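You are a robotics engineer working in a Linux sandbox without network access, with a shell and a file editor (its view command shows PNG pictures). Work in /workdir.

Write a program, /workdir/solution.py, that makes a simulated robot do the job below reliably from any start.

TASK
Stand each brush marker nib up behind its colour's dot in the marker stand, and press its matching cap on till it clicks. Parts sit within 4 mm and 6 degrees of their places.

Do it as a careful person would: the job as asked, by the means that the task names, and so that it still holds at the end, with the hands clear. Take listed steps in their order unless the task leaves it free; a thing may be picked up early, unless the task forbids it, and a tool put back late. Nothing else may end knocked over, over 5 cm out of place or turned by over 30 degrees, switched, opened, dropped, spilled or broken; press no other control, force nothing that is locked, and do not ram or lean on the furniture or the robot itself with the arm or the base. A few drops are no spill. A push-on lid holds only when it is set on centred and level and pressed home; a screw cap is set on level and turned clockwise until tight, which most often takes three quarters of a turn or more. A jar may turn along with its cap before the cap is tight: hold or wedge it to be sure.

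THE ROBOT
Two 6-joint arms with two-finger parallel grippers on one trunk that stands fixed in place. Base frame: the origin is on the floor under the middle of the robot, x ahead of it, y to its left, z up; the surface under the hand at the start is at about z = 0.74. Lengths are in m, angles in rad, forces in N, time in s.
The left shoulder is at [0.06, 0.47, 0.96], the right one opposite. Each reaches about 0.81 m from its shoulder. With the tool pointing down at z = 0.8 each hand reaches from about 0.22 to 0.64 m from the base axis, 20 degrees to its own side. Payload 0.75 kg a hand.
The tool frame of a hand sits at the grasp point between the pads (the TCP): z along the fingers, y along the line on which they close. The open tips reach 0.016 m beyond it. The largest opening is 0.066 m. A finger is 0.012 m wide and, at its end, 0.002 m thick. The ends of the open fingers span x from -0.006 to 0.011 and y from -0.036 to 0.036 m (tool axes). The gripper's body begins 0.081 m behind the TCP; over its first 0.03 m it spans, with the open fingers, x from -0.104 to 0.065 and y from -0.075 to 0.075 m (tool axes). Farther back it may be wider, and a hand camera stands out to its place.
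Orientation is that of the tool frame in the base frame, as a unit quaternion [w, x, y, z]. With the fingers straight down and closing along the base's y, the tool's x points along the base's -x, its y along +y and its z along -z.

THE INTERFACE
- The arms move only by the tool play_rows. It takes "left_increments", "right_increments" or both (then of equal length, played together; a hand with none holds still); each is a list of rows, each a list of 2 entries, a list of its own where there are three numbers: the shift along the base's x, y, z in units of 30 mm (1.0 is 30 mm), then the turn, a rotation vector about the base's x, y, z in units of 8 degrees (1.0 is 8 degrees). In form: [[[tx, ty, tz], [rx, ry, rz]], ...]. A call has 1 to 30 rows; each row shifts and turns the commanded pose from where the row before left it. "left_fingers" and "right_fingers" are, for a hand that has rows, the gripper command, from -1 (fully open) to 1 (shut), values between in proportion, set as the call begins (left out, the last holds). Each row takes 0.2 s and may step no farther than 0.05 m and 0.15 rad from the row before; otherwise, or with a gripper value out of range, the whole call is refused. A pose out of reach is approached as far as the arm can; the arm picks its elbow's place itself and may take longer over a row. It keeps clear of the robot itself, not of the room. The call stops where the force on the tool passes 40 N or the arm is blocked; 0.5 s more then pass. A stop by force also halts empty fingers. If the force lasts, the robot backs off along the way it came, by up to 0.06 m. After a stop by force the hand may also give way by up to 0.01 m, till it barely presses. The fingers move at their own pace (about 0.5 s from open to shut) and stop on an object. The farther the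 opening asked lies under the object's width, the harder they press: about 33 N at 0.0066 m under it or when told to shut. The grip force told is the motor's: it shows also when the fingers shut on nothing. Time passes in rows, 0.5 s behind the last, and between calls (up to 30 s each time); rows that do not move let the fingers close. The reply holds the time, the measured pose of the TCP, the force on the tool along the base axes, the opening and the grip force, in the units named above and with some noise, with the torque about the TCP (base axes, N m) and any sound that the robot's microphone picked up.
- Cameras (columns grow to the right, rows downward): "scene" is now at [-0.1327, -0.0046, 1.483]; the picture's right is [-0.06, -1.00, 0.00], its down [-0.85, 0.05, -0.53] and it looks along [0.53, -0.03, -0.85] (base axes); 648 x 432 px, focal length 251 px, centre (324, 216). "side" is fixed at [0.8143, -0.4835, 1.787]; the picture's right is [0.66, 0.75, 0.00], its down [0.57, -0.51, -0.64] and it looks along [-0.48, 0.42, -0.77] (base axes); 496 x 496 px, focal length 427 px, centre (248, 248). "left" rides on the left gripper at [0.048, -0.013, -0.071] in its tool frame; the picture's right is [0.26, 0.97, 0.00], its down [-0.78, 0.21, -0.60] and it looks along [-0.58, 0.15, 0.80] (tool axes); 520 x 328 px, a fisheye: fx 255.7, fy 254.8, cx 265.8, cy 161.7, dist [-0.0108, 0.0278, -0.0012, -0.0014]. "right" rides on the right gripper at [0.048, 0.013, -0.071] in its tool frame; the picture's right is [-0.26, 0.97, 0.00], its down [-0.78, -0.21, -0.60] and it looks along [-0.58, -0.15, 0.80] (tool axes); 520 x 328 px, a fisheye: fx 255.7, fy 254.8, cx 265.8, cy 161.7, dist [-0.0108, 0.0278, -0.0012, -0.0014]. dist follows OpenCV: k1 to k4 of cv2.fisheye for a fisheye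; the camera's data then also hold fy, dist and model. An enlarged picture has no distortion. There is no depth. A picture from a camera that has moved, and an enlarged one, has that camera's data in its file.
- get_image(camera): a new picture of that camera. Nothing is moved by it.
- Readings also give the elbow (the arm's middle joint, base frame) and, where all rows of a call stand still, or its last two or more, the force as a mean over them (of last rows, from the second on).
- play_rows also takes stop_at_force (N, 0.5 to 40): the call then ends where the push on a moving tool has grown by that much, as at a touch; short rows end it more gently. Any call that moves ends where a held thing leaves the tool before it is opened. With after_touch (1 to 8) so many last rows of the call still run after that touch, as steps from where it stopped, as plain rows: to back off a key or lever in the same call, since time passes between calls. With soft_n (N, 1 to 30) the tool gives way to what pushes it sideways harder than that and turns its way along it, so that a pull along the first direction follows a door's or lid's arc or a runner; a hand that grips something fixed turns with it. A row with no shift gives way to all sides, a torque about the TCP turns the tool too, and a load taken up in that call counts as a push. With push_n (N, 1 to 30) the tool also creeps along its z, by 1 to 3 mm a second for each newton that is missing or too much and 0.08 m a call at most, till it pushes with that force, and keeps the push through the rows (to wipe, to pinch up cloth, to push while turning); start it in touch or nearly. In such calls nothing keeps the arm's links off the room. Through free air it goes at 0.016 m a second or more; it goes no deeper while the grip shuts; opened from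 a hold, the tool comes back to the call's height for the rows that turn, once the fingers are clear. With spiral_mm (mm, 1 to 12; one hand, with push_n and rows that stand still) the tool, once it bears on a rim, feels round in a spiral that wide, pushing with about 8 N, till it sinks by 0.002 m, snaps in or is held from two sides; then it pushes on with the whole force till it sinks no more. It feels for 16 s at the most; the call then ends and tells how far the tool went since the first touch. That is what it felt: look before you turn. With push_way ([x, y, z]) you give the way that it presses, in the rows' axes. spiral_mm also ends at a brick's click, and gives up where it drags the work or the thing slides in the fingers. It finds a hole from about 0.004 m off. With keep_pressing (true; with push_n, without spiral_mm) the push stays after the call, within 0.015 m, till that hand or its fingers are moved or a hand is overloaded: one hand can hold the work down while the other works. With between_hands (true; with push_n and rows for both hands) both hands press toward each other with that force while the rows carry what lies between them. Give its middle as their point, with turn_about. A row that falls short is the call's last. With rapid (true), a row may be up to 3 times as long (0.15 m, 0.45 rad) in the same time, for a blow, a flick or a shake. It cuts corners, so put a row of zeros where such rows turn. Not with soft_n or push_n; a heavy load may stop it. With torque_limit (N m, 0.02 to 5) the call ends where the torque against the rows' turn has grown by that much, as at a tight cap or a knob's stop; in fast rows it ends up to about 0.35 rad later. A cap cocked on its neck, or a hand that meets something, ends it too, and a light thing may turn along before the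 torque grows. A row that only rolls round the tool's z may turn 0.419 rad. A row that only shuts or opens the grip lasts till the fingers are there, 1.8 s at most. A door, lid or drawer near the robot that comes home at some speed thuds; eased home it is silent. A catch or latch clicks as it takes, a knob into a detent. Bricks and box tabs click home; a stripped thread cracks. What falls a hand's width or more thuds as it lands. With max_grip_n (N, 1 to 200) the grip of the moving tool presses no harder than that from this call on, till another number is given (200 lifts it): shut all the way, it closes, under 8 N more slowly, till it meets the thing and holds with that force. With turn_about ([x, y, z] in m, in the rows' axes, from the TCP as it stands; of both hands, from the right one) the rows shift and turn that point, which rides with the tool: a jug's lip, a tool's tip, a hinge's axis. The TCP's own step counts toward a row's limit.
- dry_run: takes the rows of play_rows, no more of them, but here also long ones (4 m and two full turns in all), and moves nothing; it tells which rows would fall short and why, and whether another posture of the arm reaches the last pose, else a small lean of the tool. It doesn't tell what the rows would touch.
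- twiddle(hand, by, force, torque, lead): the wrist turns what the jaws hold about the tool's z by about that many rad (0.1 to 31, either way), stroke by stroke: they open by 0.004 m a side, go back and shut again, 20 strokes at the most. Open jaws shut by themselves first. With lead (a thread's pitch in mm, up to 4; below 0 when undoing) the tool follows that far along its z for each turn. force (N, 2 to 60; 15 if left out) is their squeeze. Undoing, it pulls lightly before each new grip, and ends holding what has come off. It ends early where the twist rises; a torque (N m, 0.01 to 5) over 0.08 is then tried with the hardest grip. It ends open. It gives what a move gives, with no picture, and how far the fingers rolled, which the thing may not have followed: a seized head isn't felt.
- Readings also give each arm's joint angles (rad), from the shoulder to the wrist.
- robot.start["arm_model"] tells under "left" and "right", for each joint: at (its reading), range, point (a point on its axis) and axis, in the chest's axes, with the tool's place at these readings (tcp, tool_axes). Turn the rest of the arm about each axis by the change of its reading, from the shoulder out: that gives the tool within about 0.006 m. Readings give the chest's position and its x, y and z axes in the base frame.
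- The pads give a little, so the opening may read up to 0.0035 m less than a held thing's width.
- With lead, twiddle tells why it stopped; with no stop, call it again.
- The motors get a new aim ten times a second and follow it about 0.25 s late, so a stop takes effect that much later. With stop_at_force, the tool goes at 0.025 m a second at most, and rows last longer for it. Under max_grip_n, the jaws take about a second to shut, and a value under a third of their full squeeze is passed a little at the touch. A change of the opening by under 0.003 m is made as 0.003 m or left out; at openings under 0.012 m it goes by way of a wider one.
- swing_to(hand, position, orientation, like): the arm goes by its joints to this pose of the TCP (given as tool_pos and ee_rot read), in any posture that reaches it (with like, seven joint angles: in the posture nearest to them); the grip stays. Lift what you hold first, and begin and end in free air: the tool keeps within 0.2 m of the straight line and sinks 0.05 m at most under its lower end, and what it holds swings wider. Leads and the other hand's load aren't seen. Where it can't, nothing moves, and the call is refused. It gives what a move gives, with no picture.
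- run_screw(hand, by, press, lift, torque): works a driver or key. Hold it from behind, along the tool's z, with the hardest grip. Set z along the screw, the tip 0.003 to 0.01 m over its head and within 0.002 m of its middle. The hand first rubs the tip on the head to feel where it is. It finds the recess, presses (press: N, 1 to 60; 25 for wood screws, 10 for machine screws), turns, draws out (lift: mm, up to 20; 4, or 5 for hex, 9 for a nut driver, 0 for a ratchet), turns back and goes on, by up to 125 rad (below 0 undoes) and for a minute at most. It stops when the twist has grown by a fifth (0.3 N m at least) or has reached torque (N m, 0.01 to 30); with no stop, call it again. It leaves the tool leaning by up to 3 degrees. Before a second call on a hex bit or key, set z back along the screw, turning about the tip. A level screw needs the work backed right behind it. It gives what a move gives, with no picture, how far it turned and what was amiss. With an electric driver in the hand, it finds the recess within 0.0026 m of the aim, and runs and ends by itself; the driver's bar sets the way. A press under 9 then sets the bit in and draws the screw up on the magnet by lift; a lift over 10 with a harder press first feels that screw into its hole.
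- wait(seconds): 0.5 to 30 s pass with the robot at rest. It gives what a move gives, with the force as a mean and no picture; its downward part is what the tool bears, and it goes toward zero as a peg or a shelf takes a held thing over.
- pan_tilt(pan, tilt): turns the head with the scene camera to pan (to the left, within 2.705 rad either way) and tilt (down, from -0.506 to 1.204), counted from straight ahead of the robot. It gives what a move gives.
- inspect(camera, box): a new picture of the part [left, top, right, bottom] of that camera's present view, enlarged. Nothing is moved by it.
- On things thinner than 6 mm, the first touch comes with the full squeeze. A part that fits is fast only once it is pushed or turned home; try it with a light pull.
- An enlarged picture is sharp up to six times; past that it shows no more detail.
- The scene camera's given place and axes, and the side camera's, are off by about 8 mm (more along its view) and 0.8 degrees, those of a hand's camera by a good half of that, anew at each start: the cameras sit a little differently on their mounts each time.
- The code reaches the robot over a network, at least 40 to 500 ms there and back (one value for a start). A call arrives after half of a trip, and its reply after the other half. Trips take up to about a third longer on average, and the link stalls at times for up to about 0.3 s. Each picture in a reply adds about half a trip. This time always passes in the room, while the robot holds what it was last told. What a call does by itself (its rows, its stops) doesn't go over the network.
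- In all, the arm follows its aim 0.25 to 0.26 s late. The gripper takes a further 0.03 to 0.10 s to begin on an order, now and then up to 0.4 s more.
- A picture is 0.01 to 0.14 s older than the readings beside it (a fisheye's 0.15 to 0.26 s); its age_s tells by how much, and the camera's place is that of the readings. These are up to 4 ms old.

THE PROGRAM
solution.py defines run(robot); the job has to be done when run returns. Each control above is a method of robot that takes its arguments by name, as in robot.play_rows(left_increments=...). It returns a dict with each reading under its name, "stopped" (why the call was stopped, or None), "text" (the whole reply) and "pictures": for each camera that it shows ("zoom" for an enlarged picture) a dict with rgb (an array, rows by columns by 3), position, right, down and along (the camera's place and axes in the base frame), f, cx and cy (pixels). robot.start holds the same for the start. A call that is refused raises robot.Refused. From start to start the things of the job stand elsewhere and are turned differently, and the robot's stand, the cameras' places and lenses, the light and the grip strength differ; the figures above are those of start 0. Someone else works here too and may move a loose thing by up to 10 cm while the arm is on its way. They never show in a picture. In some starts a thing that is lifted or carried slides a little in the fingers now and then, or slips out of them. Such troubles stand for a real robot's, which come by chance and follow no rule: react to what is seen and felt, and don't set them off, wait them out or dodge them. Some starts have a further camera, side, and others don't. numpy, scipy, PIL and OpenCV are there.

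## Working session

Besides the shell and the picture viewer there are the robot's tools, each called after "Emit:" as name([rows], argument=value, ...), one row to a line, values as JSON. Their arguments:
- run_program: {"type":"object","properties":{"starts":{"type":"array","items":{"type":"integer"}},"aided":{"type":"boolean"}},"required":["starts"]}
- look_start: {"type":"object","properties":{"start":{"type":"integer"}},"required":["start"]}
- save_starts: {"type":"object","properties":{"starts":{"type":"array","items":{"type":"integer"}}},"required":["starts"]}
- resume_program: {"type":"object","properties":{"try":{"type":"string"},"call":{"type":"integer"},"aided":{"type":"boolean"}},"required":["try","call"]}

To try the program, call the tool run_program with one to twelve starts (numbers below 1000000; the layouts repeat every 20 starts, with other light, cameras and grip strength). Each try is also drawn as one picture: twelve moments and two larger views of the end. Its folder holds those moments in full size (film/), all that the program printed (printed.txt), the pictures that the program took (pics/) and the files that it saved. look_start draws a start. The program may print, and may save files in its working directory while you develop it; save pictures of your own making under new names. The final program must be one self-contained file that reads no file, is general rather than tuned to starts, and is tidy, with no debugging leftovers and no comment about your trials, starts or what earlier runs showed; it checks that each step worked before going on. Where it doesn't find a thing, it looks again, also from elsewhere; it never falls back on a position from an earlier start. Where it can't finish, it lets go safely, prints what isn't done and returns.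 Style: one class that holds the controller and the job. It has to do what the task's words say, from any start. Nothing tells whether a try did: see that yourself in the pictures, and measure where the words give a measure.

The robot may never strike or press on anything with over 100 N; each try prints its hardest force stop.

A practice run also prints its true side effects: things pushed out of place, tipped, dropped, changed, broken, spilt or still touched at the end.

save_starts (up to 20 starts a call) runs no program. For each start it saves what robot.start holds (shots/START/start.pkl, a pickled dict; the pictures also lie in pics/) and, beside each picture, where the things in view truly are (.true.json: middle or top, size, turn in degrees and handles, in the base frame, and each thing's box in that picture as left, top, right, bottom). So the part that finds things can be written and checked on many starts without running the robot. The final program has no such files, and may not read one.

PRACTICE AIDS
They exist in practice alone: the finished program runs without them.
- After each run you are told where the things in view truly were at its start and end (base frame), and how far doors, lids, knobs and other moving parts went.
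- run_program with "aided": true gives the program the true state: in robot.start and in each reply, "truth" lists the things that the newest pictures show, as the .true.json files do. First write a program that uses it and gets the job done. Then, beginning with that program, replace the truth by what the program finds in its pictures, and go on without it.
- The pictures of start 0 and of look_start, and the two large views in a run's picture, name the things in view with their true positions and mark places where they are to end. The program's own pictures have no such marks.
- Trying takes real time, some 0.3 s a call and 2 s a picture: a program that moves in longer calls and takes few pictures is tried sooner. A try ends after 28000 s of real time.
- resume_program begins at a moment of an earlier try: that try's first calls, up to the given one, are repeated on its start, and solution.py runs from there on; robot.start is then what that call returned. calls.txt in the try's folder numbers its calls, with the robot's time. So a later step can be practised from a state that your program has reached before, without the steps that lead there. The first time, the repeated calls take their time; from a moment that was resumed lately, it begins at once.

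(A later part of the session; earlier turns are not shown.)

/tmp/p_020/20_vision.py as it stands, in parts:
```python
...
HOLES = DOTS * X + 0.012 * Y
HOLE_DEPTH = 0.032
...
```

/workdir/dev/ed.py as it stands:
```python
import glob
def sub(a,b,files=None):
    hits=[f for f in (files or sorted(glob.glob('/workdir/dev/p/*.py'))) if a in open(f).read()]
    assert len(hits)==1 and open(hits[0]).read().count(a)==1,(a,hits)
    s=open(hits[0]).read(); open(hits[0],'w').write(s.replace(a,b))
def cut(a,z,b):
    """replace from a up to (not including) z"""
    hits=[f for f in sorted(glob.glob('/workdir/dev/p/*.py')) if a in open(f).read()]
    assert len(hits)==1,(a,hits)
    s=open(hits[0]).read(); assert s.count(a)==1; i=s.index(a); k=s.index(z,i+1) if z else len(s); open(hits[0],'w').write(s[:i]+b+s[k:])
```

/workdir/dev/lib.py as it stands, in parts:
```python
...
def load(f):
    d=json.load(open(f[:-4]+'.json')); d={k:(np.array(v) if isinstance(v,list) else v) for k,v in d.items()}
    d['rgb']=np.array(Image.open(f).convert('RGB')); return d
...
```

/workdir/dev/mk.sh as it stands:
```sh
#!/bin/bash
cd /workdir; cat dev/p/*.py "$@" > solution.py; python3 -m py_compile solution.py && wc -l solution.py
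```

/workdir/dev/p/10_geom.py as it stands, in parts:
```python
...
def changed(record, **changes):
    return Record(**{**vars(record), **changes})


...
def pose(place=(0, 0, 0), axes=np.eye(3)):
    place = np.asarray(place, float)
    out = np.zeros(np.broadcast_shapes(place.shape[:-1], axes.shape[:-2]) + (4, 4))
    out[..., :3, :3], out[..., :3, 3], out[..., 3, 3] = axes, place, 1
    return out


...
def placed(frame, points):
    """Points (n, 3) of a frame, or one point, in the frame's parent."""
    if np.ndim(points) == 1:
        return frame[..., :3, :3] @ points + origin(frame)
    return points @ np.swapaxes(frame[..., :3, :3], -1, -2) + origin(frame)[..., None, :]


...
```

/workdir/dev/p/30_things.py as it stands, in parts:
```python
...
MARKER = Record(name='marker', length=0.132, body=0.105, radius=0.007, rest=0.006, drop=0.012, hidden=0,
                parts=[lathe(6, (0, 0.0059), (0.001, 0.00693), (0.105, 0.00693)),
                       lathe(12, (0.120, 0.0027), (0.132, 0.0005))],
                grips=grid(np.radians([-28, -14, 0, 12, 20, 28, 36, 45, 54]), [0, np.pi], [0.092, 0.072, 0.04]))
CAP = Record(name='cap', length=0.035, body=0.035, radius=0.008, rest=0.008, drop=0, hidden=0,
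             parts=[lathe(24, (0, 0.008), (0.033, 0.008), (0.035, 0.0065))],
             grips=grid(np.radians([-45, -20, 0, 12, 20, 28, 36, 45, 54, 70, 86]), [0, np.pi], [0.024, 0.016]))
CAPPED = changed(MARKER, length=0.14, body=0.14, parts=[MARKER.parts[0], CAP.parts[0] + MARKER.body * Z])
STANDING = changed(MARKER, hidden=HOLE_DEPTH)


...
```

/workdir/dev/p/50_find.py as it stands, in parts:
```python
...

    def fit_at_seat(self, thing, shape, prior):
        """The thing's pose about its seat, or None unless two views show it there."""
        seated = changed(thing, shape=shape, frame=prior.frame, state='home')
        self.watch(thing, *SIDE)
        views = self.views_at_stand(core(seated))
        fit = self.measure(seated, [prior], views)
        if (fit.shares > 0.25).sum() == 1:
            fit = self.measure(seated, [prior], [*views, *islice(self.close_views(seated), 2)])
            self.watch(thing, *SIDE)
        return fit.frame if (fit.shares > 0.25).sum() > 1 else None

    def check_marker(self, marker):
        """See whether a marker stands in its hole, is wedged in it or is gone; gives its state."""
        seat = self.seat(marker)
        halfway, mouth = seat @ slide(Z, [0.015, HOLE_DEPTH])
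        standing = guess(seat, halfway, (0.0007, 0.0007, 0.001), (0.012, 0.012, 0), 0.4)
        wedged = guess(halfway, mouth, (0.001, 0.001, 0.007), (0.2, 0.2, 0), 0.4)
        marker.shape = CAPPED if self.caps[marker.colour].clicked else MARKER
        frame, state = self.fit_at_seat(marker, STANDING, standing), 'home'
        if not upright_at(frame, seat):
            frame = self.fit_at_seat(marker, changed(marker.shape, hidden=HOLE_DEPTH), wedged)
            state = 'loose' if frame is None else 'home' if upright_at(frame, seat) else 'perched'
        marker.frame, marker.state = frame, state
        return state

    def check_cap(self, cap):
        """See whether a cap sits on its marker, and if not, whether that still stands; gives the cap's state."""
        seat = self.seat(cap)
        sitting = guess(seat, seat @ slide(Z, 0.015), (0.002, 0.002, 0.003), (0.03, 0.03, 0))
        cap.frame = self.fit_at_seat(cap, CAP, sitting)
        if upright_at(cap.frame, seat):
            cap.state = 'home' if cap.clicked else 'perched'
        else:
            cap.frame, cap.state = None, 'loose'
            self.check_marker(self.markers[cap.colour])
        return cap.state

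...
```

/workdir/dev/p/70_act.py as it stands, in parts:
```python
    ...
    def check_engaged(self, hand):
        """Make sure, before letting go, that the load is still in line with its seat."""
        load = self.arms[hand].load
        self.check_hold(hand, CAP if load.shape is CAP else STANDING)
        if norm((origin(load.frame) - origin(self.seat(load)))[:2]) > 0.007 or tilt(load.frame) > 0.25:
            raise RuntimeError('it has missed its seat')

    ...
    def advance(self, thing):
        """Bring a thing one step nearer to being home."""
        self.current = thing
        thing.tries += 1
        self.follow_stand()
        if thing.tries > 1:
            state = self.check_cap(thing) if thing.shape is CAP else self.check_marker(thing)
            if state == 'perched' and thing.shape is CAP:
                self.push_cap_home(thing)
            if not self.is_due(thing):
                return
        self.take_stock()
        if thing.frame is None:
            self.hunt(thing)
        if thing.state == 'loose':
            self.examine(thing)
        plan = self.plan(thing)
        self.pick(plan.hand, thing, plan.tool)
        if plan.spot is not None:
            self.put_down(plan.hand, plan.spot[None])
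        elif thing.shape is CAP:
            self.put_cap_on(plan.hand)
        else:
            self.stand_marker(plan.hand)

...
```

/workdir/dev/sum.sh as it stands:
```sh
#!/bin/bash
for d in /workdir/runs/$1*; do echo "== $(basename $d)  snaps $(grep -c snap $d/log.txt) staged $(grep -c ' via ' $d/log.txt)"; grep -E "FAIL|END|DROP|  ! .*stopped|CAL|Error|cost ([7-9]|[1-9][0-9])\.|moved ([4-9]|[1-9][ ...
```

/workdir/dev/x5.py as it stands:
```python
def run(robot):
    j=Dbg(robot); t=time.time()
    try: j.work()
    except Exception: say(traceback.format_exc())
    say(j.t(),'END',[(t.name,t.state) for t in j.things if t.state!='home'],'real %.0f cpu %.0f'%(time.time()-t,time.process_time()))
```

```bash
cd /workdir; awk '/^671\/429/{p=1} p' runs/022_start29/log.txt | grep -E "orange" | grep -v -E "right_way|PRINT|  let |check_hold" | head -24 | cut -c1-165; echo; awk '/^815\/510/{p=1} p' runs/022_start38/log.txt | grep -E "pink|lower" | grep -v -E "right_way|PRINT|  let " | head -30 | cut -c1-165
```

```text
698/449  m106 fit_at_seat orange marker d [ 0.1 -0.8  5.2] turn 1.0 tilt 1.0 like [35 54 64] sh [23 48 58] err [-0.2  0.2  5.2] 0
698/449   -> orange marker home
698/449 ADV orange cap loose
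698/453  m107 fit_at_seat orange cap d [-0.1 -0.8 -6.2] turn 0.3 tilt 0.3 like [47 58 57] sh [56 56 53] err [-0.2  0.1 -1.5] 0
698/456  m108 fit_at_seat orange marker d [ 0.1 -0.7  5.1] turn 1.0 tilt 1.0 like [35 55 63] sh [25 47 58] err [-0.2  0.2  5.1] 0
714/462  m109 examine orange cap tilt 0.0 like [6] sh [21] err [ 35.9   4.6 -73.5] 0
720/464  m111 examine orange cap tilt 1.2 like [10  0] sh [27  1] err [ 32.2   5.6 -73.3] 0
724/466  m114 examine orange cap tilt 76.0 like [8 0 0] sh [32  0  0] err [  57.6   16.5 -105.8] 0
728/468  m118 examine orange cap tilt 78.6 like [0 0 1 0] sh [ 0  5 10  3] err [ 71.3  -0.5 -95.7] 0
731/470  m123 examine orange cap tilt 28.6 like [ 0 12  0  0  0] sh [ 0 55  0  1  1] err [ 34.2   5.4 -92.2] 0
731/470 FAIL orange cap it is no longer where it was ['advance', 'examine']
741/472 ADV orange cap loose
741/476  m129 fit_at_seat orange cap d [-0.1 -0.9 -6.2] turn 0.3 tilt 0.3 like [48 57 57] sh [56 56 55] err [-0.2  0.  -1.6] 0
741/479  m130 fit_at_seat orange marker d [ 0.1 -0.7  5.1] turn 1.0 tilt 1.0 like [35 54 64] sh [24 48 58] err [-0.2  0.2  5.1] 0
883/519 FAIL orange cap it is nowhere to be seen ['advance', 'hunt']
883/519 ADV orange cap loose
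883/523  m131 fit_at_seat orange cap d [-0.1 -0.8 -6.1] turn 0.3 tilt 0.3 like [48 57 57] sh [56 56 53] err [-0.2  0.  -1.5] 0
883/526  m132 fit_at_seat orange marker d [ 0.2 -0.7  5.2] turn 1.0 tilt 1.0 like [35 54 64] sh [25 48 58] err [-0.2  0.2  5.1] 0
1005/564 FAIL orange cap it is nowhere to be seen ['advance', 'hunt']
1989/1232 ADV orange cap loose
1996/1238  m309 fit_at_seat orange cap d [-0.1 -0.5 -6.3] turn 0.1 tilt 0.1 like [48 57 57] sh [56 55 55] err [ 0.4 -0.5 -1.7] 0
1996/1241  m310 fit_at_seat orange marker d [ 0.2 -0.2  4.9] turn 0.4 tilt 0.4 like [33 55 64] sh [25 48 59] err [ 0.3 -0.7  4.9] 0
2124/1279 FAIL orange cap it is nowhere to be seen ['advance', 'hunt']
2124/1279 ADV orange cap loose

815/510 FAIL pink cap it does not sit on its marker ['advance', 'put_cap_on']
815/510 ADV pink marker loose
815/514  m112 fit_at_seat pink marker d [ 4.2 -0.1  0.8] turn 1.0 tilt 1.0 like [60  0  0] sh [70  0  0] err [ 50.3   2.4 -31.2] 0
827/518  m113 fit_at_seat pink marker d [ 4.2 -0.3  0.6] turn 0.9 tilt 0.9 like [60  0  0  0  0] sh [72  0  0  0  0] err [ 50.1   2.5 -31.4] 0
834/522  m114 fit_at_seat pink marker d [0. 0. 0.] turn 0.0 tilt 0.0 like [0 0 0] sh [0 0 0] err [170.3 -24.3  90. ] 89
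834/525  m115 examine pink marker tilt 90.0 like [94] sh [55] err [-0.3  4.9 -1. ] 89
842/527  m118 examine pink marker tilt 89.2 like [93 98] sh [57 87] err [ 0.   5.1 -1.7] 89
842/527 PLAN pink marker left lean 12 cam above s 92 cost 1.5 at [33.5  3.4 75.5]  cpu 0.2
849/530  m123 pick pink marker d [-0.8  0.3  0. ] turn 0.4 tilt 90.0 like [78] sh [81] err [-1.   4.6 -1. ] 89
866/541  m124 check_hold pink marker d [ 0.9  1.2 -0.3] turn 0.8 tilt 0.7 like [43 89 64] sh [25 56 32] err [1.3 1.1 3.9] 1
866/541  m125 check_hold pink marker d [ 0.9  1.2 -0.3] turn 0.8 tilt 0.7 like [43 89 64] sh [25 56 34] err [1.3 1.1 3.9] 1
872/548  m126 check_hold pink marker d [ 2.4 -0.3  0.1] turn 1.3 tilt 1.2 like [47 85 48] sh [26 55 30] err [2.2 0.8 4. ] 0
872/548  m127 check_hold pink marker d [2.4 0.9 0. ] turn 1.5 tilt 1.4 like [47 82 48] sh [26 53 33] err [2.2 1.4 3.9] 0
876/549   lower [ 0.8  0.6 26.2] F [-0.9, 3.9, 1.9] gap 0.0129 33.0 true [505.3   5.1 853.6] 1 in hand [-23.5  -0.4  17. ]
878/550   lower [ 0.4  0.5 20. ] F [-2.2, 3.3, 1.2] gap 0.0129 33.1 true [505.3   5.1 846.6] 0 in hand [-24.4  -0.6  17.3]
880/551   lower [-0.4  1.1  7.6] F [-1.3, 4.2, 2.0] gap 0.0129 33.7 true [504.3   5.1 834.6] 0 in hand [-24.1  -0.2  16.8]
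880/554  m128 check_hold pink marker d [1.5 0.6 8.3] turn 1.5 tilt 1.4 like [34 41 28] sh [15 32 22] err [3.7 2.4 7.9] 0
880/554  m129 check_hold pink marker d [13.1 -3.  36.9] turn 8.9 tilt 8.6 like [75 78 53] sh [23 30 16] err [ 8.3 -0.8  9. ] 0
880/554 FAIL pink marker it has missed its seat ['advance', 'stand_marker', 'check_engaged']
903/563 ADV pink marker loose
903/567  m130 fit_at_seat pink marker d [-0.  0.  0.] turn 0.0 tilt 0.0 like [0 0 0] sh [0 0 0] err [129.2 -40.3  44. ] 89
903/570  m131 fit_at_seat pink marker d [-0.  0.  0.] turn 0.0 tilt 0.0 like [0 0 0] sh [0 0 0] err [129.2 -40.3  90. ] 89
903/573  m132 examine pink marker tilt 90.0 like [94] sh [77] err [ 2.5  5.6 -1. ] 89
903/573 PLAN pink marker left lean 12 cam below s 92 cost 1.5 at [37.9  5.1 75.5]  cpu 0.2
916/576  m135 pick pink marker d [-0.4 -0.6  0. ] turn 0.5 tilt 90.0 like [36] sh [43] err [ 2.1  6.2 -1. ] 89
934/588  m136 check_hold pink marker d [-1.   0.5 -1.6] turn 0.7 tilt 0.8 like [ 0 35 53] sh [ 0 35 42] err [ 0.3 -0.1  3.8] 0
934/588  m137 check_hold pink marker d [-1.1  1.  -1.6] turn 0.4 tilt 0.6 like [ 0 35 54] sh [ 0 36 36] err [0.2 0.  3.9] 0
937/593  m138 check_hold pink marker d [ 2.4  0.1 -0.5] turn 1.1 tilt 1.3 like [ 0 39 49] sh [ 0 35 41] err [1.7 1.3 4. ] 1
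937/593  m139 check_hold pink marker d [ 1.7 -0.7 -0.3] turn 1.1 tilt 1.2 like [ 0 36 49] sh [ 0 37 43] err [1.2 0.4 4.2] 1
940/594   lower [ 1.   0.7 28.1] F [-1.9, 5.6, 1.7] gap 0.0129 32.9 true [504.3   4.1 855.6] 1 in hand [28.4 -0.7 15.3]
```

```bash
cd /workdir; python3 - <<'E'
exec(open('dev/ed.py').read())
sub("""STANDING = changed(MARKER, hidden=HOLE_DEPTH)
""",'''

def sunk(shape):
    """The shape as it shows at its seat, where the stand hides a marker's foot."""
    return shape if shape is CAP else changed(shape, hidden=HOLE_DEPTH)
''')
sub("def fit_at_seat(self, thing, shape, prior):","def fit_at_seat(self, thing, prior):")
sub("changed(thing, shape=shape, frame=prior.frame, state='home')","changed(thing, shape=sunk(thing.shape), frame=prior.frame, state='home')")
sub("self.fit_at_seat(marker, STANDING, standing)","self.fit_at_seat(marker, standing)")
sub("self.fit_at_seat(marker, changed(marker.shape, hidden=HOLE_DEPTH), wedged)","self.fit_at_seat(marker, wedged)")
sub("self.fit_at_seat(cap, CAP, sitting)","self.fit_at_seat(cap, sitting)")
sub("CAP if load.shape is CAP else STANDING","sunk(load.shape)")
sub("""        if thing.shape is CAP:
            return pose(placed(self.markers[thing.colour].frame, MARKER.body * Z))
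        return self.stand @ pose(HOLES[thing.colour] - HOLE_DEPTH * Z)
""","""        hole = self.stand @ pose(HOLES[thing.colour] - HOLE_DEPTH * Z)
        if thing.shape is not CAP:
            return hole
        x, y, _ = placed(self.markers[thing.colour].frame, MARKER.body * Z)
        return pose([x, y, hole[2, 3] + MARKER.body])
""")
E
grep -n STANDING dev/p/*; dev/mk.sh dev/dbg.py dev/x5.py
```

```text
1652 solution.py
```

Emit:
run_program(starts=[40,41,42,43,44,45,46,47,48,49,50,51], aided=true)

```text
start 40: the program ran to its end; ended at 1030 s after 808 calls; force stops 0; side effects: none; picture: runs/023_start40/film.png
truly, at the start (base frame, m): marker stand middle [0.467, -0.017, 0.77], turned -89.0 degrees; yellow brush marker middle [0.542, 0.256, 0.754], turned 112.0 degrees; orange brush marker middle [0.502, -0.295, 0.754], turned 69.0 degrees; red brush marker middle [0.434, 0.253, 0.754], turned 113.0 degrees; pink brush marker middle [0.39, -0.298, 0.754], turned 71.0 degrees; purple brush marker middle [0.562, -0.286, 0.754], turned 66.0 degrees; blue brush marker middle [0.384, 0.26, 0.754], turned 117.0 degrees; teal brush marker middle [0.451, -0.289, 0.754], turned 67.0 degrees; green brush marker middle [0.492, 0.263, 0.754], turned 115.0 degrees; yellow marker cap middle [0.322, -0.248, 0.756], turned -71.0 degrees; orange marker cap middle [0.318, 0.17, 0.765], turned 91.0 degrees; red marker cap middle [0.33, -0.366, 0.765], turned 91.0 degrees; pink marker cap middle [0.315, 0.274, 0.765], turned 91.0 degrees; purple marker cap middle [0.314, 0.326, 0.765], turned 91.0 degrees; blue marker cap middle [0.329, -0.314, 0.765], turned 91.0 degrees; teal marker cap middle [0.317, 0.222, 0.765], turned 91.0 degrees
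truly, at the end (base frame, m): marker stand middle [0.467, -0.017, 0.77], turned -89.0 degrees; yellow brush marker middle [0.476, 0.109, 0.826], turned -91.0 degrees; orange brush marker middle [0.477, 0.073, 0.826], turned -102.0 degrees; red brush marker middle [0.478, 0.038, 0.826], turned 6.0 degrees; pink brush marker middle [0.48, 0.002, 0.826], turned -99.0 degrees; purple brush marker middle [0.48, -0.035, 0.826], turned -168.0 degrees; blue brush marker middle [0.481, -0.071, 0.826], turned -9.0 degrees; teal brush marker middle [0.481, -0.107, 0.826], turned -90.0 degrees; green brush marker middle [0.482, -0.142, 0.826], turned 94.0 degrees; yellow marker cap middle [0.476, 0.109, 0.883], turned -138.0 degrees; orange marker cap middle [0.477, 0.073, 0.883], turned -50.0 degrees; red marker cap middle [0.478, 0.038, 0.883], turned 47.0 degrees; pink marker cap middle [0.48, 0.002, 0.883], turned -79.0 degrees; purple marker cap middle [0.48, -0.035, 0.883], turned -49.0 degrees; blue marker cap middle [0.481, -0.071, 0.883], turned -76.0 degrees; teal marker cap middle [0.481, -0.107, 0.883], turned -115.0 degrees

start 41: the program ran to its end; ended at 1141 s after 776 calls; force stops 0; side effects: none; picture: runs/023_start41/film.png
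truly, at the start (base frame, m): marker stand middle [0.52, -0.031, 0.77], turned 13.0 degrees; yellow brush marker middle [0.608, 0.23, 0.754], turned 108.0 degrees; orange brush marker middle [0.545, -0.319, 0.754], turned 69.0 degrees; red brush marker middle [0.499, 0.232, 0.754], turned 109.0 degrees; pink brush marker middle [0.433, -0.317, 0.754], turned 70.0 degrees; purple brush marker middle [0.605, -0.312, 0.754], turned 65.0 degrees; blue brush marker middle [0.45, 0.241, 0.754], turned 114.0 degrees; teal brush marker middle [0.494, -0.31, 0.754], turned 66.0 degrees; green brush marker middle [0.558, 0.239, 0.754], turned 112.0 degrees; yellow marker cap middle [0.372, -0.279, 0.765], turned 89.0 degrees; orange marker cap middle [0.366, 0.17, 0.756], turned -15.0 degrees; red marker cap middle [0.37, -0.383, 0.765], turned 89.0 degrees; pink marker cap middle [0.382, 0.257, 0.765], turned 89.0 degrees; purple marker cap middle [0.383, 0.309, 0.765], turned 89.0 degrees; blue marker cap middle [0.371, -0.331, 0.765], turned 89.0 degrees; teal marker cap middle [0.371, 0.21, 0.756], turned -18.0 degrees
truly, at the end (base frame, m): marker stand middle [0.52, -0.031, 0.77], turned 13.0 degrees; yellow brush marker middle [0.394, -0.047, 0.826], turned -92.0 degrees; orange brush marker middle [0.429, -0.04, 0.826], turned -154.0 degrees; red brush marker middle [0.463, -0.031, 0.826], turned -17.0 degrees; pink brush marker middle [0.499, -0.023, 0.826], turned -105.0 degrees; purple brush marker middle [0.535, -0.015, 0.826], turned -84.0 degrees; blue brush marker middle [0.57, -0.007, 0.826], turned -66.0 degrees; teal brush marker middle [0.605, 0.0, 0.826], turned -117.0 degrees; green brush marker middle [0.64, 0.009, 0.826], turned -51.0 degrees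; yellow marker cap middle [0.394, -0.047, 0.883], turned -169.0 degrees; orange marker cap middle [0.429, -0.04, 0.883], turned 155.0 degrees; red marker cap middle [0.463, -0.031, 0.883], turned -14.0 degrees; pink marker cap middle [0.499, -0.023, 0.883], turned -29.0 degrees; purple marker cap middle [0.535, -0.015, 0.883], turned -53.0 degrees; blue marker cap middle [0.57, -0.007, 0.883], turned 164.0 degrees; teal marker cap middle [0.605, 0.0, 0.883], turned 95.0 degrees

start 42: the program ran to its end; ended at 970 s after 752 calls; force stops 0; side effects: none; picture: runs/023_start42/film.png
truly, at the start (base frame, m): marker stand middle [0.403, 0.006, 0.77], turned 123.0 degrees; yellow brush marker middle [0.497, 0.281, 0.754], turned 100.0 degrees; orange brush marker middle [0.452, -0.27, 0.754], turned 80.0 degrees; red brush marker middle [0.388, 0.279, 0.754], turned 101.0 degrees; pink brush marker middle [0.34, -0.272, 0.754], turned 82.0 degrees; purple brush marker middle [0.511, -0.261, 0.754], turned 76.0 degrees; blue brush marker middle [0.339, 0.287, 0.754], turned 105.0 degrees; teal brush marker middle [0.4, -0.263, 0.754], turned 77.0 degrees; green brush marker middle [0.447, 0.288, 0.754], turned 103.0 degrees; yellow marker cap middle [0.278, -0.235, 0.765], turned 91.0 degrees; orange marker cap middle [0.272, 0.197, 0.765], turned 91.0 degrees; red marker cap middle [0.294, -0.337, 0.756], turned 132.0 degrees; pink marker cap middle [0.282, 0.319, 0.756], turned -73.0 degrees; purple marker cap middle [0.27, 0.353, 0.765], turned 91.0 degrees; blue marker cap middle [0.278, -0.287, 0.765], turned 91.0 degrees; teal marker cap middle [0.288, 0.264, 0.756], turned 155.0 degrees
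truly, at the end (base frame, m): marker stand middle [0.403, 0.006, 0.77], turned 123.0 degrees; yellow brush marker middle [0.462, -0.106, 0.826], turned -71.0 degrees; orange brush marker middle [0.443, -0.076, 0.826], turned 126.0 degrees; red brush marker middle [0.423, -0.046, 0.826], turned -55.0 degrees; pink brush marker middle [0.404, -0.015, 0.826], turned 173.0 degrees; purple brush marker middle [0.384, 0.015, 0.826], turned 163.0 degrees; blue brush marker middle [0.363, 0.045, 0.826], turned -98.0 degrees; teal brush marker middle [0.344, 0.075, 0.826], turned -165.0 degrees; green brush marker middle [0.324, 0.105, 0.826], turned -87.0 degrees; yellow marker cap middle [0.462, -0.106, 0.883], turned -84.0 degrees; orange marker cap middle [0.443, -0.076, 0.883], turned 150.0 degrees; red marker cap middle [0.423, -0.046, 0.883], turned -173.0 degrees; pink marker cap middle [0.404, -0.015, 0.883], turned 121.0 degrees; purple marker cap middle [0.384, 0.015, 0.883], turned -172.0 degrees; blue marker cap middle [0.363, 0.045, 0.883], turned -8.0 degrees; teal marker cap middle [0.344, 0.075, 0.883], turned 4.0 degrees

start 43: the program ran to its end; ended at 993 s after 752 calls; force stops 0; side effects: none; picture: runs/023_start43/film.png
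truly, at the start (base frame, m): marker stand middle [0.408, 0.004, 0.77], turned -107.0 degrees; yellow brush marker middle [0.49, 0.261, 0.754], turned 108.0 degrees; orange brush marker middle [0.448, -0.29, 0.754], turned 73.0 degrees; red brush marker middle [0.381, 0.259, 0.754], turned 109.0 degrees; pink brush marker middle [0.336, -0.292, 0.754], turned 75.0 degrees; purple brush marker middle [0.507, -0.281, 0.754], turned 70.0 degrees; blue brush marker middle [0.332, 0.266, 0.754], turned 114.0 degrees; teal brush marker middle [0.396, -0.283, 0.754], turned 71.0 degrees; green brush marker middle [0.44, 0.268, 0.754], turned 112.0 degrees; yellow marker cap middle [0.273, -0.256, 0.765], turned 91.0 degrees; orange marker cap middle [0.265, 0.176, 0.765], turned 91.0 degrees; red marker cap middle [0.291, -0.356, 0.756], turned -31.0 degrees; pink marker cap middle [0.28, 0.26, 0.756], turned -22.0 degrees; purple marker cap middle [0.262, 0.332, 0.765], turned 91.0 degrees; blue marker cap middle [0.274, -0.308, 0.765], turned 91.0 degrees; teal marker cap middle [0.264, 0.228, 0.765], turned 91.0 degrees
truly, at the end (base frame, m): marker stand middle [0.407, 0.004, 0.77], turned -107.0 degrees; yellow brush marker middle [0.456, 0.121, 0.826], turned -93.0 degrees; orange brush marker middle [0.446, 0.087, 0.826], turned -104.0 degrees; red brush marker middle [0.435, 0.052, 0.826], turned 16.0 degrees; pink brush marker middle [0.424, 0.017, 0.826], turned -93.0 degrees; purple brush marker middle [0.413, -0.016, 0.826], turned -96.0 degrees; blue brush marker middle [0.404, -0.05, 0.826], turned -9.0 degrees; teal brush marker middle [0.393, -0.085, 0.826], turned -97.0 degrees; green brush marker middle [0.383, -0.12, 0.826], turned -43.0 degrees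; yellow marker cap middle [0.456, 0.121, 0.883], turned -14.0 degrees; orange marker cap middle [0.446, 0.087, 0.883], turned -139.0 degrees; red marker cap middle [0.435, 0.052, 0.883], turned -63.0 degrees; pink marker cap middle [0.424, 0.017, 0.883], turned -156.0 degrees; purple marker cap middle [0.413, -0.016, 0.883], turned -172.0 degrees; blue marker cap middle [0.404, -0.05, 0.883], turned -14.0 degrees; teal marker cap middle [0.393, -0.085, 0.883], turned -149.0 degrees

start 44: the program ran to its end; ended at 1431 s after 817 calls; force stops 0; side effects: none; picture: runs/023_start44/film.png
truly, at the start (base frame, m): marker stand middle [0.462, 0.001, 0.77], turned -89.0 degrees; yellow brush marker middle [0.538, 0.274, 0.754], turned 111.0 degrees; orange brush marker middle [0.496, -0.277, 0.754], turned 69.0 degrees; red brush marker middle [0.43, 0.272, 0.754], turned 112.0 degrees; pink brush marker middle [0.384, -0.279, 0.754], turned 71.0 degrees; purple brush marker middle [0.556, -0.268, 0.754], turned 66.0 degrees; blue brush marker middle [0.38, 0.279, 0.754], turned 117.0 degrees; teal brush marker middle [0.444, -0.27, 0.754], turned 66.0 degrees; green brush marker middle [0.488, 0.281, 0.754], turned 115.0 degrees; yellow marker cap middle [0.322, -0.223, 0.756], turned 21.0 degrees; orange marker cap middle [0.303, 0.2, 0.756], turned 119.0 degrees; red marker cap middle [0.317, -0.357, 0.756], turned 148.0 degrees; pink marker cap middle [0.311, 0.292, 0.765], turned 91.0 degrees; purple marker cap middle [0.292, 0.362, 0.756], turned -89.0 degrees; blue marker cap middle [0.323, -0.295, 0.765], turned 91.0 degrees; teal marker cap middle [0.312, 0.24, 0.765], turned 91.0 degrees
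truly, at the end (base frame, m): marker stand middle [0.462, 0.001, 0.77], turned -89.0 degrees; yellow brush marker middle [0.472, 0.127, 0.826], turned -90.0 degrees; orange brush marker middle [0.472, 0.091, 0.826], turned -107.0 degrees; red brush marker middle [0.473, 0.056, 0.826], turned 9.0 degrees; pink brush marker middle [0.474, 0.019, 0.826], turned -99.0 degrees; purple brush marker middle [0.474, -0.017, 0.826], turned -94.0 degrees; blue brush marker middle [0.475, -0.052, 0.826], turned -6.0 degrees; teal brush marker middle [0.475, -0.088, 0.826], turned -89.0 degrees; green brush marker middle [0.477, -0.124, 0.826], turned 94.0 degrees; yellow marker cap middle [0.472, 0.127, 0.883], turned 66.0 degrees; orange marker cap middle [0.472, 0.091, 0.883], turned 172.0 degrees; red marker cap middle [0.473, 0.056, 0.883], turned -164.0 degrees; pink marker cap middle [0.474, 0.019, 0.883], turned -87.0 degrees; purple marker cap middle [0.474, -0.017, 0.883], turned -160.0 degrees; blue marker cap middle [0.475, -0.052, 0.883], turned 23.0 degrees; teal marker cap middle [0.475, -0.088, 0.883], turned -141.0 degrees

start 45: the program ran to its end; ended at 1095 s after 791 calls; force stops 0; side effects: none; picture: runs/023_start45/film.png
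truly, at the start (base frame, m): marker stand middle [0.54, 0.004, 0.77], turned -3.0 degrees; yellow brush marker middle [0.634, 0.324, 0.754], turned 99.0 degrees; orange brush marker middle [0.587, -0.227, 0.754], turned 79.0 degrees; red brush marker middle [0.525, 0.323, 0.754], turned 99.0 degrees; pink brush marker middle [0.475, -0.228, 0.754], turned 81.0 degrees; purple brush marker middle [0.647, -0.218, 0.754], turned 74.0 degrees; blue brush marker middle [0.476, 0.33, 0.754], turned 104.0 degrees; teal brush marker middle [0.535, -0.219, 0.754], turned 75.0 degrees; green brush marker middle [0.583, 0.332, 0.754], turned 102.0 degrees; yellow marker cap middle [0.413, -0.191, 0.765], turned 91.0 degrees; orange marker cap middle [0.408, 0.241, 0.765], turned 91.0 degrees; red marker cap middle [0.414, -0.295, 0.765], turned 91.0 degrees; pink marker cap middle [0.417, 0.334, 0.756], turned 74.0 degrees; purple marker cap middle [0.406, 0.397, 0.765], turned 91.0 degrees; blue marker cap middle [0.413, -0.243, 0.765], turned 91.0 degrees; teal marker cap middle [0.408, 0.293, 0.765], turned 91.0 degrees
truly, at the end (base frame, m): marker stand middle [0.54, 0.004, 0.77], turned -3.0 degrees; yellow brush marker middle [0.414, 0.023, 0.826], turned -103.0 degrees; orange brush marker middle [0.451, 0.02, 0.826], turned -80.0 degrees; red brush marker middle [0.487, 0.02, 0.826], turned -2.0 degrees; pink brush marker middle [0.522, 0.016, 0.826], turned -111.0 degrees; purple brush marker middle [0.558, 0.015, 0.826], turned -74.0 degrees; blue brush marker middle [0.594, 0.014, 0.826], turned -65.0 degrees; teal brush marker middle [0.631, 0.011, 0.826], turned -131.0 degrees; green brush marker middle [0.666, 0.009, 0.826], turned -49.0 degrees;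 yellow marker cap middle [0.414, 0.023, 0.883], turned 8.0 degrees; orange marker cap middle [0.451, 0.02, 0.883], turned 64.0 degrees; red marker cap middle [0.487, 0.02, 0.883], turned -6.0 degrees; pink marker cap middle [0.522, 0.016, 0.883], turned -167.0 degrees; purple marker cap middle [0.558, 0.015, 0.883], turned -62.0 degrees; blue marker cap middle [0.594, 0.014, 0.883], turned 176.0 degrees; teal marker cap middle [0.631, 0.011, 0.883], turned -26.0 degrees

start 46: the program ran to its end; ended at 1405 s after 895 calls; force stops 0; side effects: none; picture: runs/023_start46/film.png
truly, at the start (base frame, m): marker stand middle [0.495, 0.033, 0.77], turned 38.0 degrees; yellow brush marker middle [0.597, 0.336, 0.754], turned 97.0 degrees; orange brush marker middle [0.536, -0.214, 0.754], turned 78.0 degrees; red brush marker middle [0.488, 0.337, 0.754], turned 98.0 degrees; pink brush marker middle [0.424, -0.212, 0.754], turned 80.0 degrees; purple brush marker middle [0.596, -0.206, 0.754], turned 74.0 degrees; blue brush marker middle [0.439, 0.346, 0.754], turned 103.0 degrees; teal brush marker middle [0.485, -0.205, 0.754], turned 75.0 degrees; green brush marker middle [0.546, 0.344, 0.754], turned 101.0 degrees; yellow marker cap middle [0.363, -0.174, 0.765], turned 89.0 degrees; orange marker cap middle [0.354, 0.269, 0.756], turned -30.0 degrees; red marker cap middle [0.348, -0.296, 0.756], turned 83.0 degrees; pink marker cap middle [0.37, 0.362, 0.765], turned 89.0 degrees; purple marker cap middle [0.371, 0.414, 0.765], turned 89.0 degrees; blue marker cap middle [0.362, -0.226, 0.765], turned 89.0 degrees; teal marker cap middle [0.37, 0.31, 0.765], turned 89.0 degrees
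truly, at the end (base frame, m): marker stand middle [0.495, 0.033, 0.77], turned 38.0 degrees; yellow brush marker middle [0.387, -0.034, 0.826], turned -93.0 degrees; orange brush marker middle [0.416, -0.012, 0.826], turned -96.0 degrees; red brush marker middle [0.445, 0.01, 0.826], turned -89.0 degrees; pink brush marker middle [0.473, 0.031, 0.826], turned -72.0 degrees; purple brush marker middle [0.501, 0.054, 0.826], turned 94.0 degrees; blue brush marker middle [0.53, 0.076, 0.826], turned -77.0 degrees; teal brush marker middle [0.558, 0.098, 0.826], turned 111.0 degrees; green brush marker middle [0.588, 0.119, 0.826], turned -64.0 degrees; yellow marker cap middle [0.387, -0.034, 0.883], turned -150.0 degrees; orange marker cap middle [0.416, -0.012, 0.883], turned 132.0 degrees; red marker cap middle [0.445, 0.01, 0.883], turned -75.0 degrees; pink marker cap middle [0.473, 0.031, 0.883], turned 155.0 degrees; purple marker cap middle [0.501, 0.054, 0.883], turned 95.0 degrees; blue marker cap middle [0.53, 0.076, 0.883], turned 94.0 degrees; teal marker cap middle [0.558, 0.098, 0.883], turned 137.0 degrees

start 47: the program ran to its end; ended at 1262 s after 831 calls; force stops 0; side effects: none; picture: runs/023_start47/film.png
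truly, at the start (base frame, m): marker stand middle [0.516, -0.046, 0.77], turned -88.0 degrees; yellow brush marker middle [0.589, 0.228, 0.754], turned 112.0 degrees; orange brush marker middle [0.553, -0.324, 0.754], turned 69.0 degrees; red brush marker middle [0.48, 0.224, 0.754], turned 113.0 degrees; pink brush marker middle [0.441, -0.327, 0.754], turned 71.0 degrees; purple brush marker middle [0.612, -0.314, 0.754], turned 66.0 degrees; blue brush marker middle [0.43, 0.231, 0.754], turned 117.0 degrees; teal brush marker middle [0.501, -0.317, 0.754], turned 67.0 degrees; green brush marker middle [0.538, 0.234, 0.754], turned 116.0 degrees; yellow marker cap middle [0.378, -0.292, 0.765], turned 92.0 degrees; orange marker cap middle [0.382, 0.151, 0.756], turned 112.0 degrees; red marker cap middle [0.381, -0.396, 0.765], turned 92.0 degrees; pink marker cap middle [0.362, 0.244, 0.765], turned 92.0 degrees; purple marker cap middle [0.36, 0.296, 0.765], turned 92.0 degrees; blue marker cap middle [0.38, -0.344, 0.765], turned 92.0 degrees; teal marker cap middle [0.363, 0.192, 0.765], turned 92.0 degrees
truly, at the end (base frame, m): marker stand middle [0.516, -0.046, 0.77], turned -88.0 degrees; yellow brush marker middle [0.524, 0.081, 0.826], turned -87.0 degrees; orange brush marker middle [0.525, 0.044, 0.826], turned -113.0 degrees; red brush marker middle [0.526, 0.009, 0.826], turned -3.0 degrees; pink brush marker middle [0.527, -0.028, 0.826], turned -106.0 degrees; purple brush marker middle [0.528, -0.064, 0.826], turned -167.0 degrees; blue brush marker middle [0.529, -0.1, 0.826], turned 78.0 degrees; teal brush marker middle [0.53, -0.135, 0.826], turned -103.0 degrees; green brush marker middle [0.532, -0.171, 0.826], turned 70.0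 degrees; yellow marker cap middle [0.524, 0.081, 0.883], turned -49.0 degrees; orange marker cap middle [0.525, 0.044, 0.883], turned 161.0 degrees; red marker cap middle [0.526, 0.009, 0.883], turned 81.0 degrees; pink marker cap middle [0.527, -0.028, 0.883], turned -114.0 degrees; purple marker cap middle [0.528, -0.064, 0.883], turned 28.0 degrees; blue marker cap middle [0.529, -0.1, 0.883], turned 51.0 degrees; teal marker cap middle [0.53, -0.135, 0.883], turned 113.0 degrees

start 48: the program ran to its end; ended at 1139 s after 822 calls; force stops 0; side effects: none; picture: runs/023_start48/film.png
truly, at the start (base frame, m): marker stand middle [0.42, -0.106, 0.77], turned -4.0 degrees; yellow brush marker middle [0.499, 0.221, 0.754], turned 110.0 degrees; orange brush marker middle [0.447, -0.329, 0.754], turned 63.0 degrees; red brush marker middle [0.391, 0.221, 0.754], turned 111.0 degrees; pink brush marker middle [0.335, -0.329, 0.754], turned 65.0 degrees; purple brush marker middle [0.507, -0.321, 0.754], turned 60.0 degrees; blue brush marker middle [0.341, 0.229, 0.754], turned 114.0 degrees; teal brush marker middle [0.395, -0.321, 0.754], turned 61.0 degrees; green brush marker middle [0.449, 0.229, 0.754], turned 113.0 degrees; yellow marker cap middle [0.273, -0.292, 0.765], turned 90.0 degrees; orange marker cap middle [0.273, 0.14, 0.765], turned 90.0 degrees; red marker cap middle [0.292, -0.404, 0.756], turned -174.0 degrees; pink marker cap middle [0.291, 0.241, 0.756], turned -25.0 degrees; purple marker cap middle [0.28, 0.278, 0.756], turned -141.0 degrees; blue marker cap middle [0.273, -0.344, 0.765], turned 90.0 degrees; teal marker cap middle [0.292, 0.196, 0.756], turned -173.0 degrees
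truly, at the end (base frame, m): marker stand middle [0.42, -0.106, 0.77], turned -4.0 degrees; yellow brush marker middle [0.295, -0.085, 0.826], turned -105.0 degrees; red brush marker middle [0.367, -0.09, 0.826], turned -95.0 degrees; purple brush marker middle [0.439, -0.095, 0.826], turned -86.0 degrees; blue brush marker middle [0.475, -0.098, 0.826], turned -87.0 degrees; teal brush marker middle [0.511, -0.1, 0.826], turned -86.0 degrees; green brush marker middle [0.547, -0.102, 0.826], turned 87.0 degrees; yellow marker cap middle [0.295, -0.085, 0.883], turned 173.0 degrees; orange marker cap middle [0.331, -0.088, 0.883], turned 176.0 degrees; red marker cap middle [0.367, -0.09, 0.883], turned -101.0 degrees; pink marker cap middle [0.403, -0.093, 0.883], turned 59.0 degrees; purple marker cap middle [0.439, -0.095, 0.883], turned 69.0 degrees; blue marker cap middle [0.475, -0.098, 0.883], turned -118.0 degrees; teal marker cap middle [0.511, -0.1, 0.883], turned 69.0 degrees; green marker cap middle [0.547, -0.102, 0.883], turned -84.0 degrees; folded shirt middle [0.353, -0.795, 0.771], turned -89.0 degrees

start 49: the program ran to its end; ended at 1108 s after 774 calls; force stops 0; side effects: none; picture: runs/023_start49/film.png
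truly, at the start (base frame, m): marker stand middle [0.464, -0.068, 0.77], turned 9.0 degrees; yellow brush marker middle [0.551, 0.181, 0.754], turned 109.0 degrees; orange brush marker middle [0.491, -0.368, 0.754], turned 69.0 degrees; red brush marker middle [0.442, 0.182, 0.754], turned 110.0 degrees; pink brush marker middle [0.378, -0.367, 0.754], turned 71.0 degrees; purple brush marker middle [0.55, -0.361, 0.754], turned 66.0 degrees; blue brush marker middle [0.393, 0.191, 0.754], turned 114.0 degrees; teal brush marker middle [0.439, -0.36, 0.754], turned 67.0 degrees; green brush marker middle [0.501, 0.19, 0.754], turned 113.0 degrees; yellow marker cap middle [0.317, -0.329, 0.765], turned 89.0 degrees; orange marker cap middle [0.31, 0.101, 0.756], turned -14.0 degrees; red marker cap middle [0.309, -0.448, 0.756], turned 28.0 degrees; pink marker cap middle [0.325, 0.207, 0.765], turned 89.0 degrees; purple marker cap middle [0.319, 0.243, 0.756], turned 146.0 degrees; blue marker cap middle [0.324, -0.365, 0.756], turned 48.0 degrees; teal marker cap middle [0.314, 0.174, 0.756], turned 70.0 degrees
truly, at the end (base frame, m): marker stand middle [0.464, -0.068, 0.77], turned 9.0 degrees; yellow brush marker middle [0.338, -0.075, 0.826], turned -101.0 degrees; orange brush marker middle [0.374, -0.071, 0.826], turned -69.0 degrees; red brush marker middle [0.41, -0.064, 0.826], turned -89.0 degrees; pink brush marker middle [0.445, -0.059, 0.826], turned -74.0 degrees; purple brush marker middle [0.48, -0.054, 0.826], turned -91.0 degrees; blue brush marker middle [0.516, -0.048, 0.826], turned -85.0 degrees; teal brush marker middle [0.551, -0.042, 0.826], turned -89.0 degrees; green brush marker middle [0.586, -0.037, 0.826], turned -73.0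 degrees; yellow marker cap middle [0.338, -0.075, 0.883], turned -15.0 degrees; orange marker cap middle [0.374, -0.071, 0.883], turned 81.0 degrees; red marker cap middle [0.41, -0.064, 0.883], turned -98.0 degrees; pink marker cap middle [0.445, -0.059, 0.883], turned -79.0 degrees; purple marker cap middle [0.48, -0.054, 0.883], turned 78.0 degrees; blue marker cap middle [0.516, -0.048, 0.883], turned -90.0 degrees; teal marker cap middle [0.551, -0.042, 0.883], turned 82.0 degrees

start 50: the program ran to its end; ended at 1301 s after 886 calls; force stops 0; side effects: none; picture: runs/023_start50/film.png
truly, at the start (base frame, m): marker stand middle [0.516, 0.066, 0.77], turned -91.0 degrees; yellow brush marker middle [0.601, 0.336, 0.754], turned 110.0 degrees; orange brush marker middle [0.541, -0.214, 0.754], turned 67.0 degrees; red brush marker middle [0.492, 0.337, 0.754], turned 110.0 degrees; pink brush marker middle [0.429, -0.212, 0.754], turned 69.0 degrees; purple brush marker middle [0.601, -0.207, 0.754], turned 64.0 degrees; blue brush marker middle [0.443, 0.346, 0.754], turned 115.0 degrees; teal brush marker middle [0.489, -0.205, 0.754], turned 65.0 degrees; green brush marker middle [0.551, 0.344, 0.754], turned 113.0 degrees; yellow marker cap middle [0.349, -0.172, 0.756], turned 174.0 degrees; orange marker cap middle [0.361, 0.28, 0.756], turned -54.0 degrees; red marker cap middle [0.366, -0.278, 0.765], turned 89.0 degrees; pink marker cap middle [0.375, 0.362, 0.765], turned 89.0 degrees; purple marker cap middle [0.376, 0.414, 0.765], turned 89.0 degrees; blue marker cap middle [0.363, -0.245, 0.756], turned 122.0 degrees; teal marker cap middle [0.363, 0.326, 0.756], turned -123.0 degrees
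truly, at the end (base frame, m): marker stand middle [0.516, 0.066, 0.77], turned -91.0 degrees; yellow brush marker middle [0.53, 0.191, 0.826], turned -81.0 degrees; orange brush marker middle [0.529, 0.155, 0.826], turned -168.0 degrees; red brush marker middle [0.528, 0.12, 0.826], turned 8.0 degrees; pink brush marker middle [0.529, 0.084, 0.826], turned -114.0 degrees; purple brush marker middle [0.528, 0.048, 0.826], turned -147.0 degrees; blue brush marker middle [0.528, 0.012, 0.826], turned 4.0 degrees; teal brush marker middle [0.527, -0.025, 0.826], turned -80.0 degrees; green brush marker middle [0.527, -0.061, 0.826], turned -12.0 degrees; yellow marker cap middle [0.53, 0.191, 0.883], turned -70.0 degrees; orange marker cap middle [0.529, 0.155, 0.883], turned 163.0 degrees; red marker cap middle [0.528, 0.12, 0.883], turned -70.0 degrees; pink marker cap middle [0.529, 0.084, 0.883], turned -65.0 degrees; purple marker cap middle [0.528, 0.048, 0.883], turned -66.0 degrees; blue marker cap middle [0.528, 0.012, 0.883], turned -66.0 degrees; teal marker cap middle [0.527, -0.025, 0.883], turned 152.0 degrees

start 51: the program ran to its end; ended at 1348 s after 977 calls; force stops 0; side effects: none; picture: runs/023_start51/film.png
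truly, at the start (base frame, m): marker stand middle [0.564, -0.059, 0.77], turned -91.0 degrees; yellow brush marker middle [0.65, 0.211, 0.754], turned 110.0 degrees; orange brush marker middle [0.589, -0.339, 0.754], turned 67.0 degrees; red brush marker middle [0.541, 0.212, 0.754], turned 111.0 degrees; pink brush marker middle [0.476, -0.337, 0.754], turned 69.0 degrees; purple brush marker middle [0.648, -0.332, 0.754], turned 63.0 degrees; blue brush marker middle [0.492, 0.221, 0.754], turned 115.0 degrees; teal brush marker middle [0.537, -0.33, 0.754], turned 64.0 degrees; green brush marker middle [0.6, 0.219, 0.754], turned 113.0 degrees; yellow marker cap middle [0.415, -0.299, 0.765], turned 89.0 degrees; orange marker cap middle [0.441, 0.121, 0.756], turned -144.0 degrees; red marker cap middle [0.414, -0.403, 0.765], turned 89.0 degrees; pink marker cap middle [0.435, 0.246, 0.756], turned 6.0 degrees; purple marker cap middle [0.424, 0.289, 0.765], turned 89.0 degrees; blue marker cap middle [0.415, -0.351, 0.765], turned 89.0 degrees; teal marker cap middle [0.423, 0.185, 0.765], turned 89.0 degrees
truly, at the end (base frame, m): marker stand middle [0.564, -0.059, 0.77], turned -91.0 degrees; yellow brush marker middle [0.578, 0.066, 0.826], turned -117.0 degrees; orange brush marker middle [0.577, 0.03, 0.826], turned -108.0 degrees; red brush marker middle [0.578, -0.006, 0.826], turned -18.0 degrees; pink brush marker middle [0.577, -0.041, 0.826], turned -114.0 degrees; purple brush marker middle [0.577, -0.077, 0.826], turned -154.0 degrees; blue brush marker middle [0.576, -0.113, 0.826], turned 77.0 degrees; teal brush marker middle [0.575, -0.149, 0.826], turned -105.0 degrees; green brush marker middle [0.575, -0.185, 0.826], turned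 77.0 degrees; yellow marker cap middle [0.578, 0.066, 0.883], turned -162.0 degrees; orange marker cap middle [0.577, 0.03, 0.883], turned 157.0 degrees; red marker cap middle [0.578, -0.006, 0.883], turned -8.0 degrees; pink marker cap middle [0.577, -0.041, 0.883], turned -176.0 degrees; purple marker cap middle [0.577, -0.077, 0.883], turned 83.0 degrees; blue marker cap middle [0.576, -0.113, 0.883], turned -116.0 degrees; teal marker cap middle [0.575, -0.149, 0.883], turned 11.0 degrees
```

```bash
cd /workdir; dev/sum.sh 023; grep -c "perched" runs/023*/log.txt | grep -v ":0"; df -h /workdir | tail -1
```

```text
== 023_start40  snaps 8 staged 2
114/63 CAL 1.38 stand [472.9 -13.6 792. ] yaw -89
1029/808 END [] real 1075 cpu 66
== 023_start41  snaps 8 staged 0
130/62 CAL 0.95 stand [525.  -34.8 792.7] yaw 13
1140/776 END [] real 1087 cpu 46
== 023_start42  snaps 8 staged 0
122/63 CAL 1.04 stand [403.7   6.4 793.7] yaw 123
969/752 END [] real 994 cpu 53
== 023_start43  snaps 8 staged 0
131/63 CAL 1.04 stand [410.8   2.1 792.6] yaw -107
991/752 END [] real 1036 cpu 56
== 023_start44  snaps 8 staged 2
146/63 CAL 1.08 stand [464.8   0.1 792.3] yaw -89
1429/817 END [] real 1317 cpu 67
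== 023_start45  snaps 8 staged 1
128/63 CAL 1.04 stand [540.6   2.1 793.1] yaw -3
1093/791 END [] real 1055 cpu 48
== 023_start46  snaps 8 staged 3
144/63 CAL 1.02 stand [493.6  29.8 792.2] yaw 37
749/435  stand moved 36.0
    (+1 more)
949/567  stand moved 5.4
1007/612  stand moved 4.7
1081/665  stand moved 5.6
1137/688  stand moved 5.7
1223/756  stand moved 5.1
1293/809  stand moved 4.9
1376/864  stand moved 4.0
1404/895 END [] real 1342 cpu 82
== 023_start47  snaps 8 staged 2
137/65 CAL 1.0 stand [517.8 -45.5 791.8] yaw -88
1258/831 END [] real 1201 cpu 54
== 023_start48  snaps 8 staged 1
129/62 CAL 1.15 stand [ 426.2 -109.6  792.4] yaw -4
358/240  stand moved 5.1
363/248  stand moved 5.2
1137/822 END [] real 1104 cpu 54
== 023_start49  snaps 8 staged 0
130/63 CAL 0.99 stand [460.1 -67.5 792.5] yaw 9
1107/774 END [] real 1098 cpu 50
== 023_start50  snaps 8 staged 3
131/63 CAL 1.21 stand [512.3  66.6 792.1] yaw -91
815/517  stand moved 4.5
1149/747 FAIL teal cap it is no longer where it was [advance, pick]
1186/777  stand moved 4.7
1285/858  stand moved 4.5
1300/886 END [] real 1277 cpu 79
== 023_start51  snaps 8 staged 6
112/62 CAL 1.21 stand [566.4 -66.6 791.7] yaw -92
163/83 PLAN yellow marker left lean 0 cam below s 40 cost 7.7 at [65.6 21.6 75.4] via [50.9 31.2 75.4] up 0 cpu 0.8
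983/684  stand moved 7.5
1348/977 END [] real 1265 cpu 86
/dev/vda        252G  9.5G   72G  12% /
```

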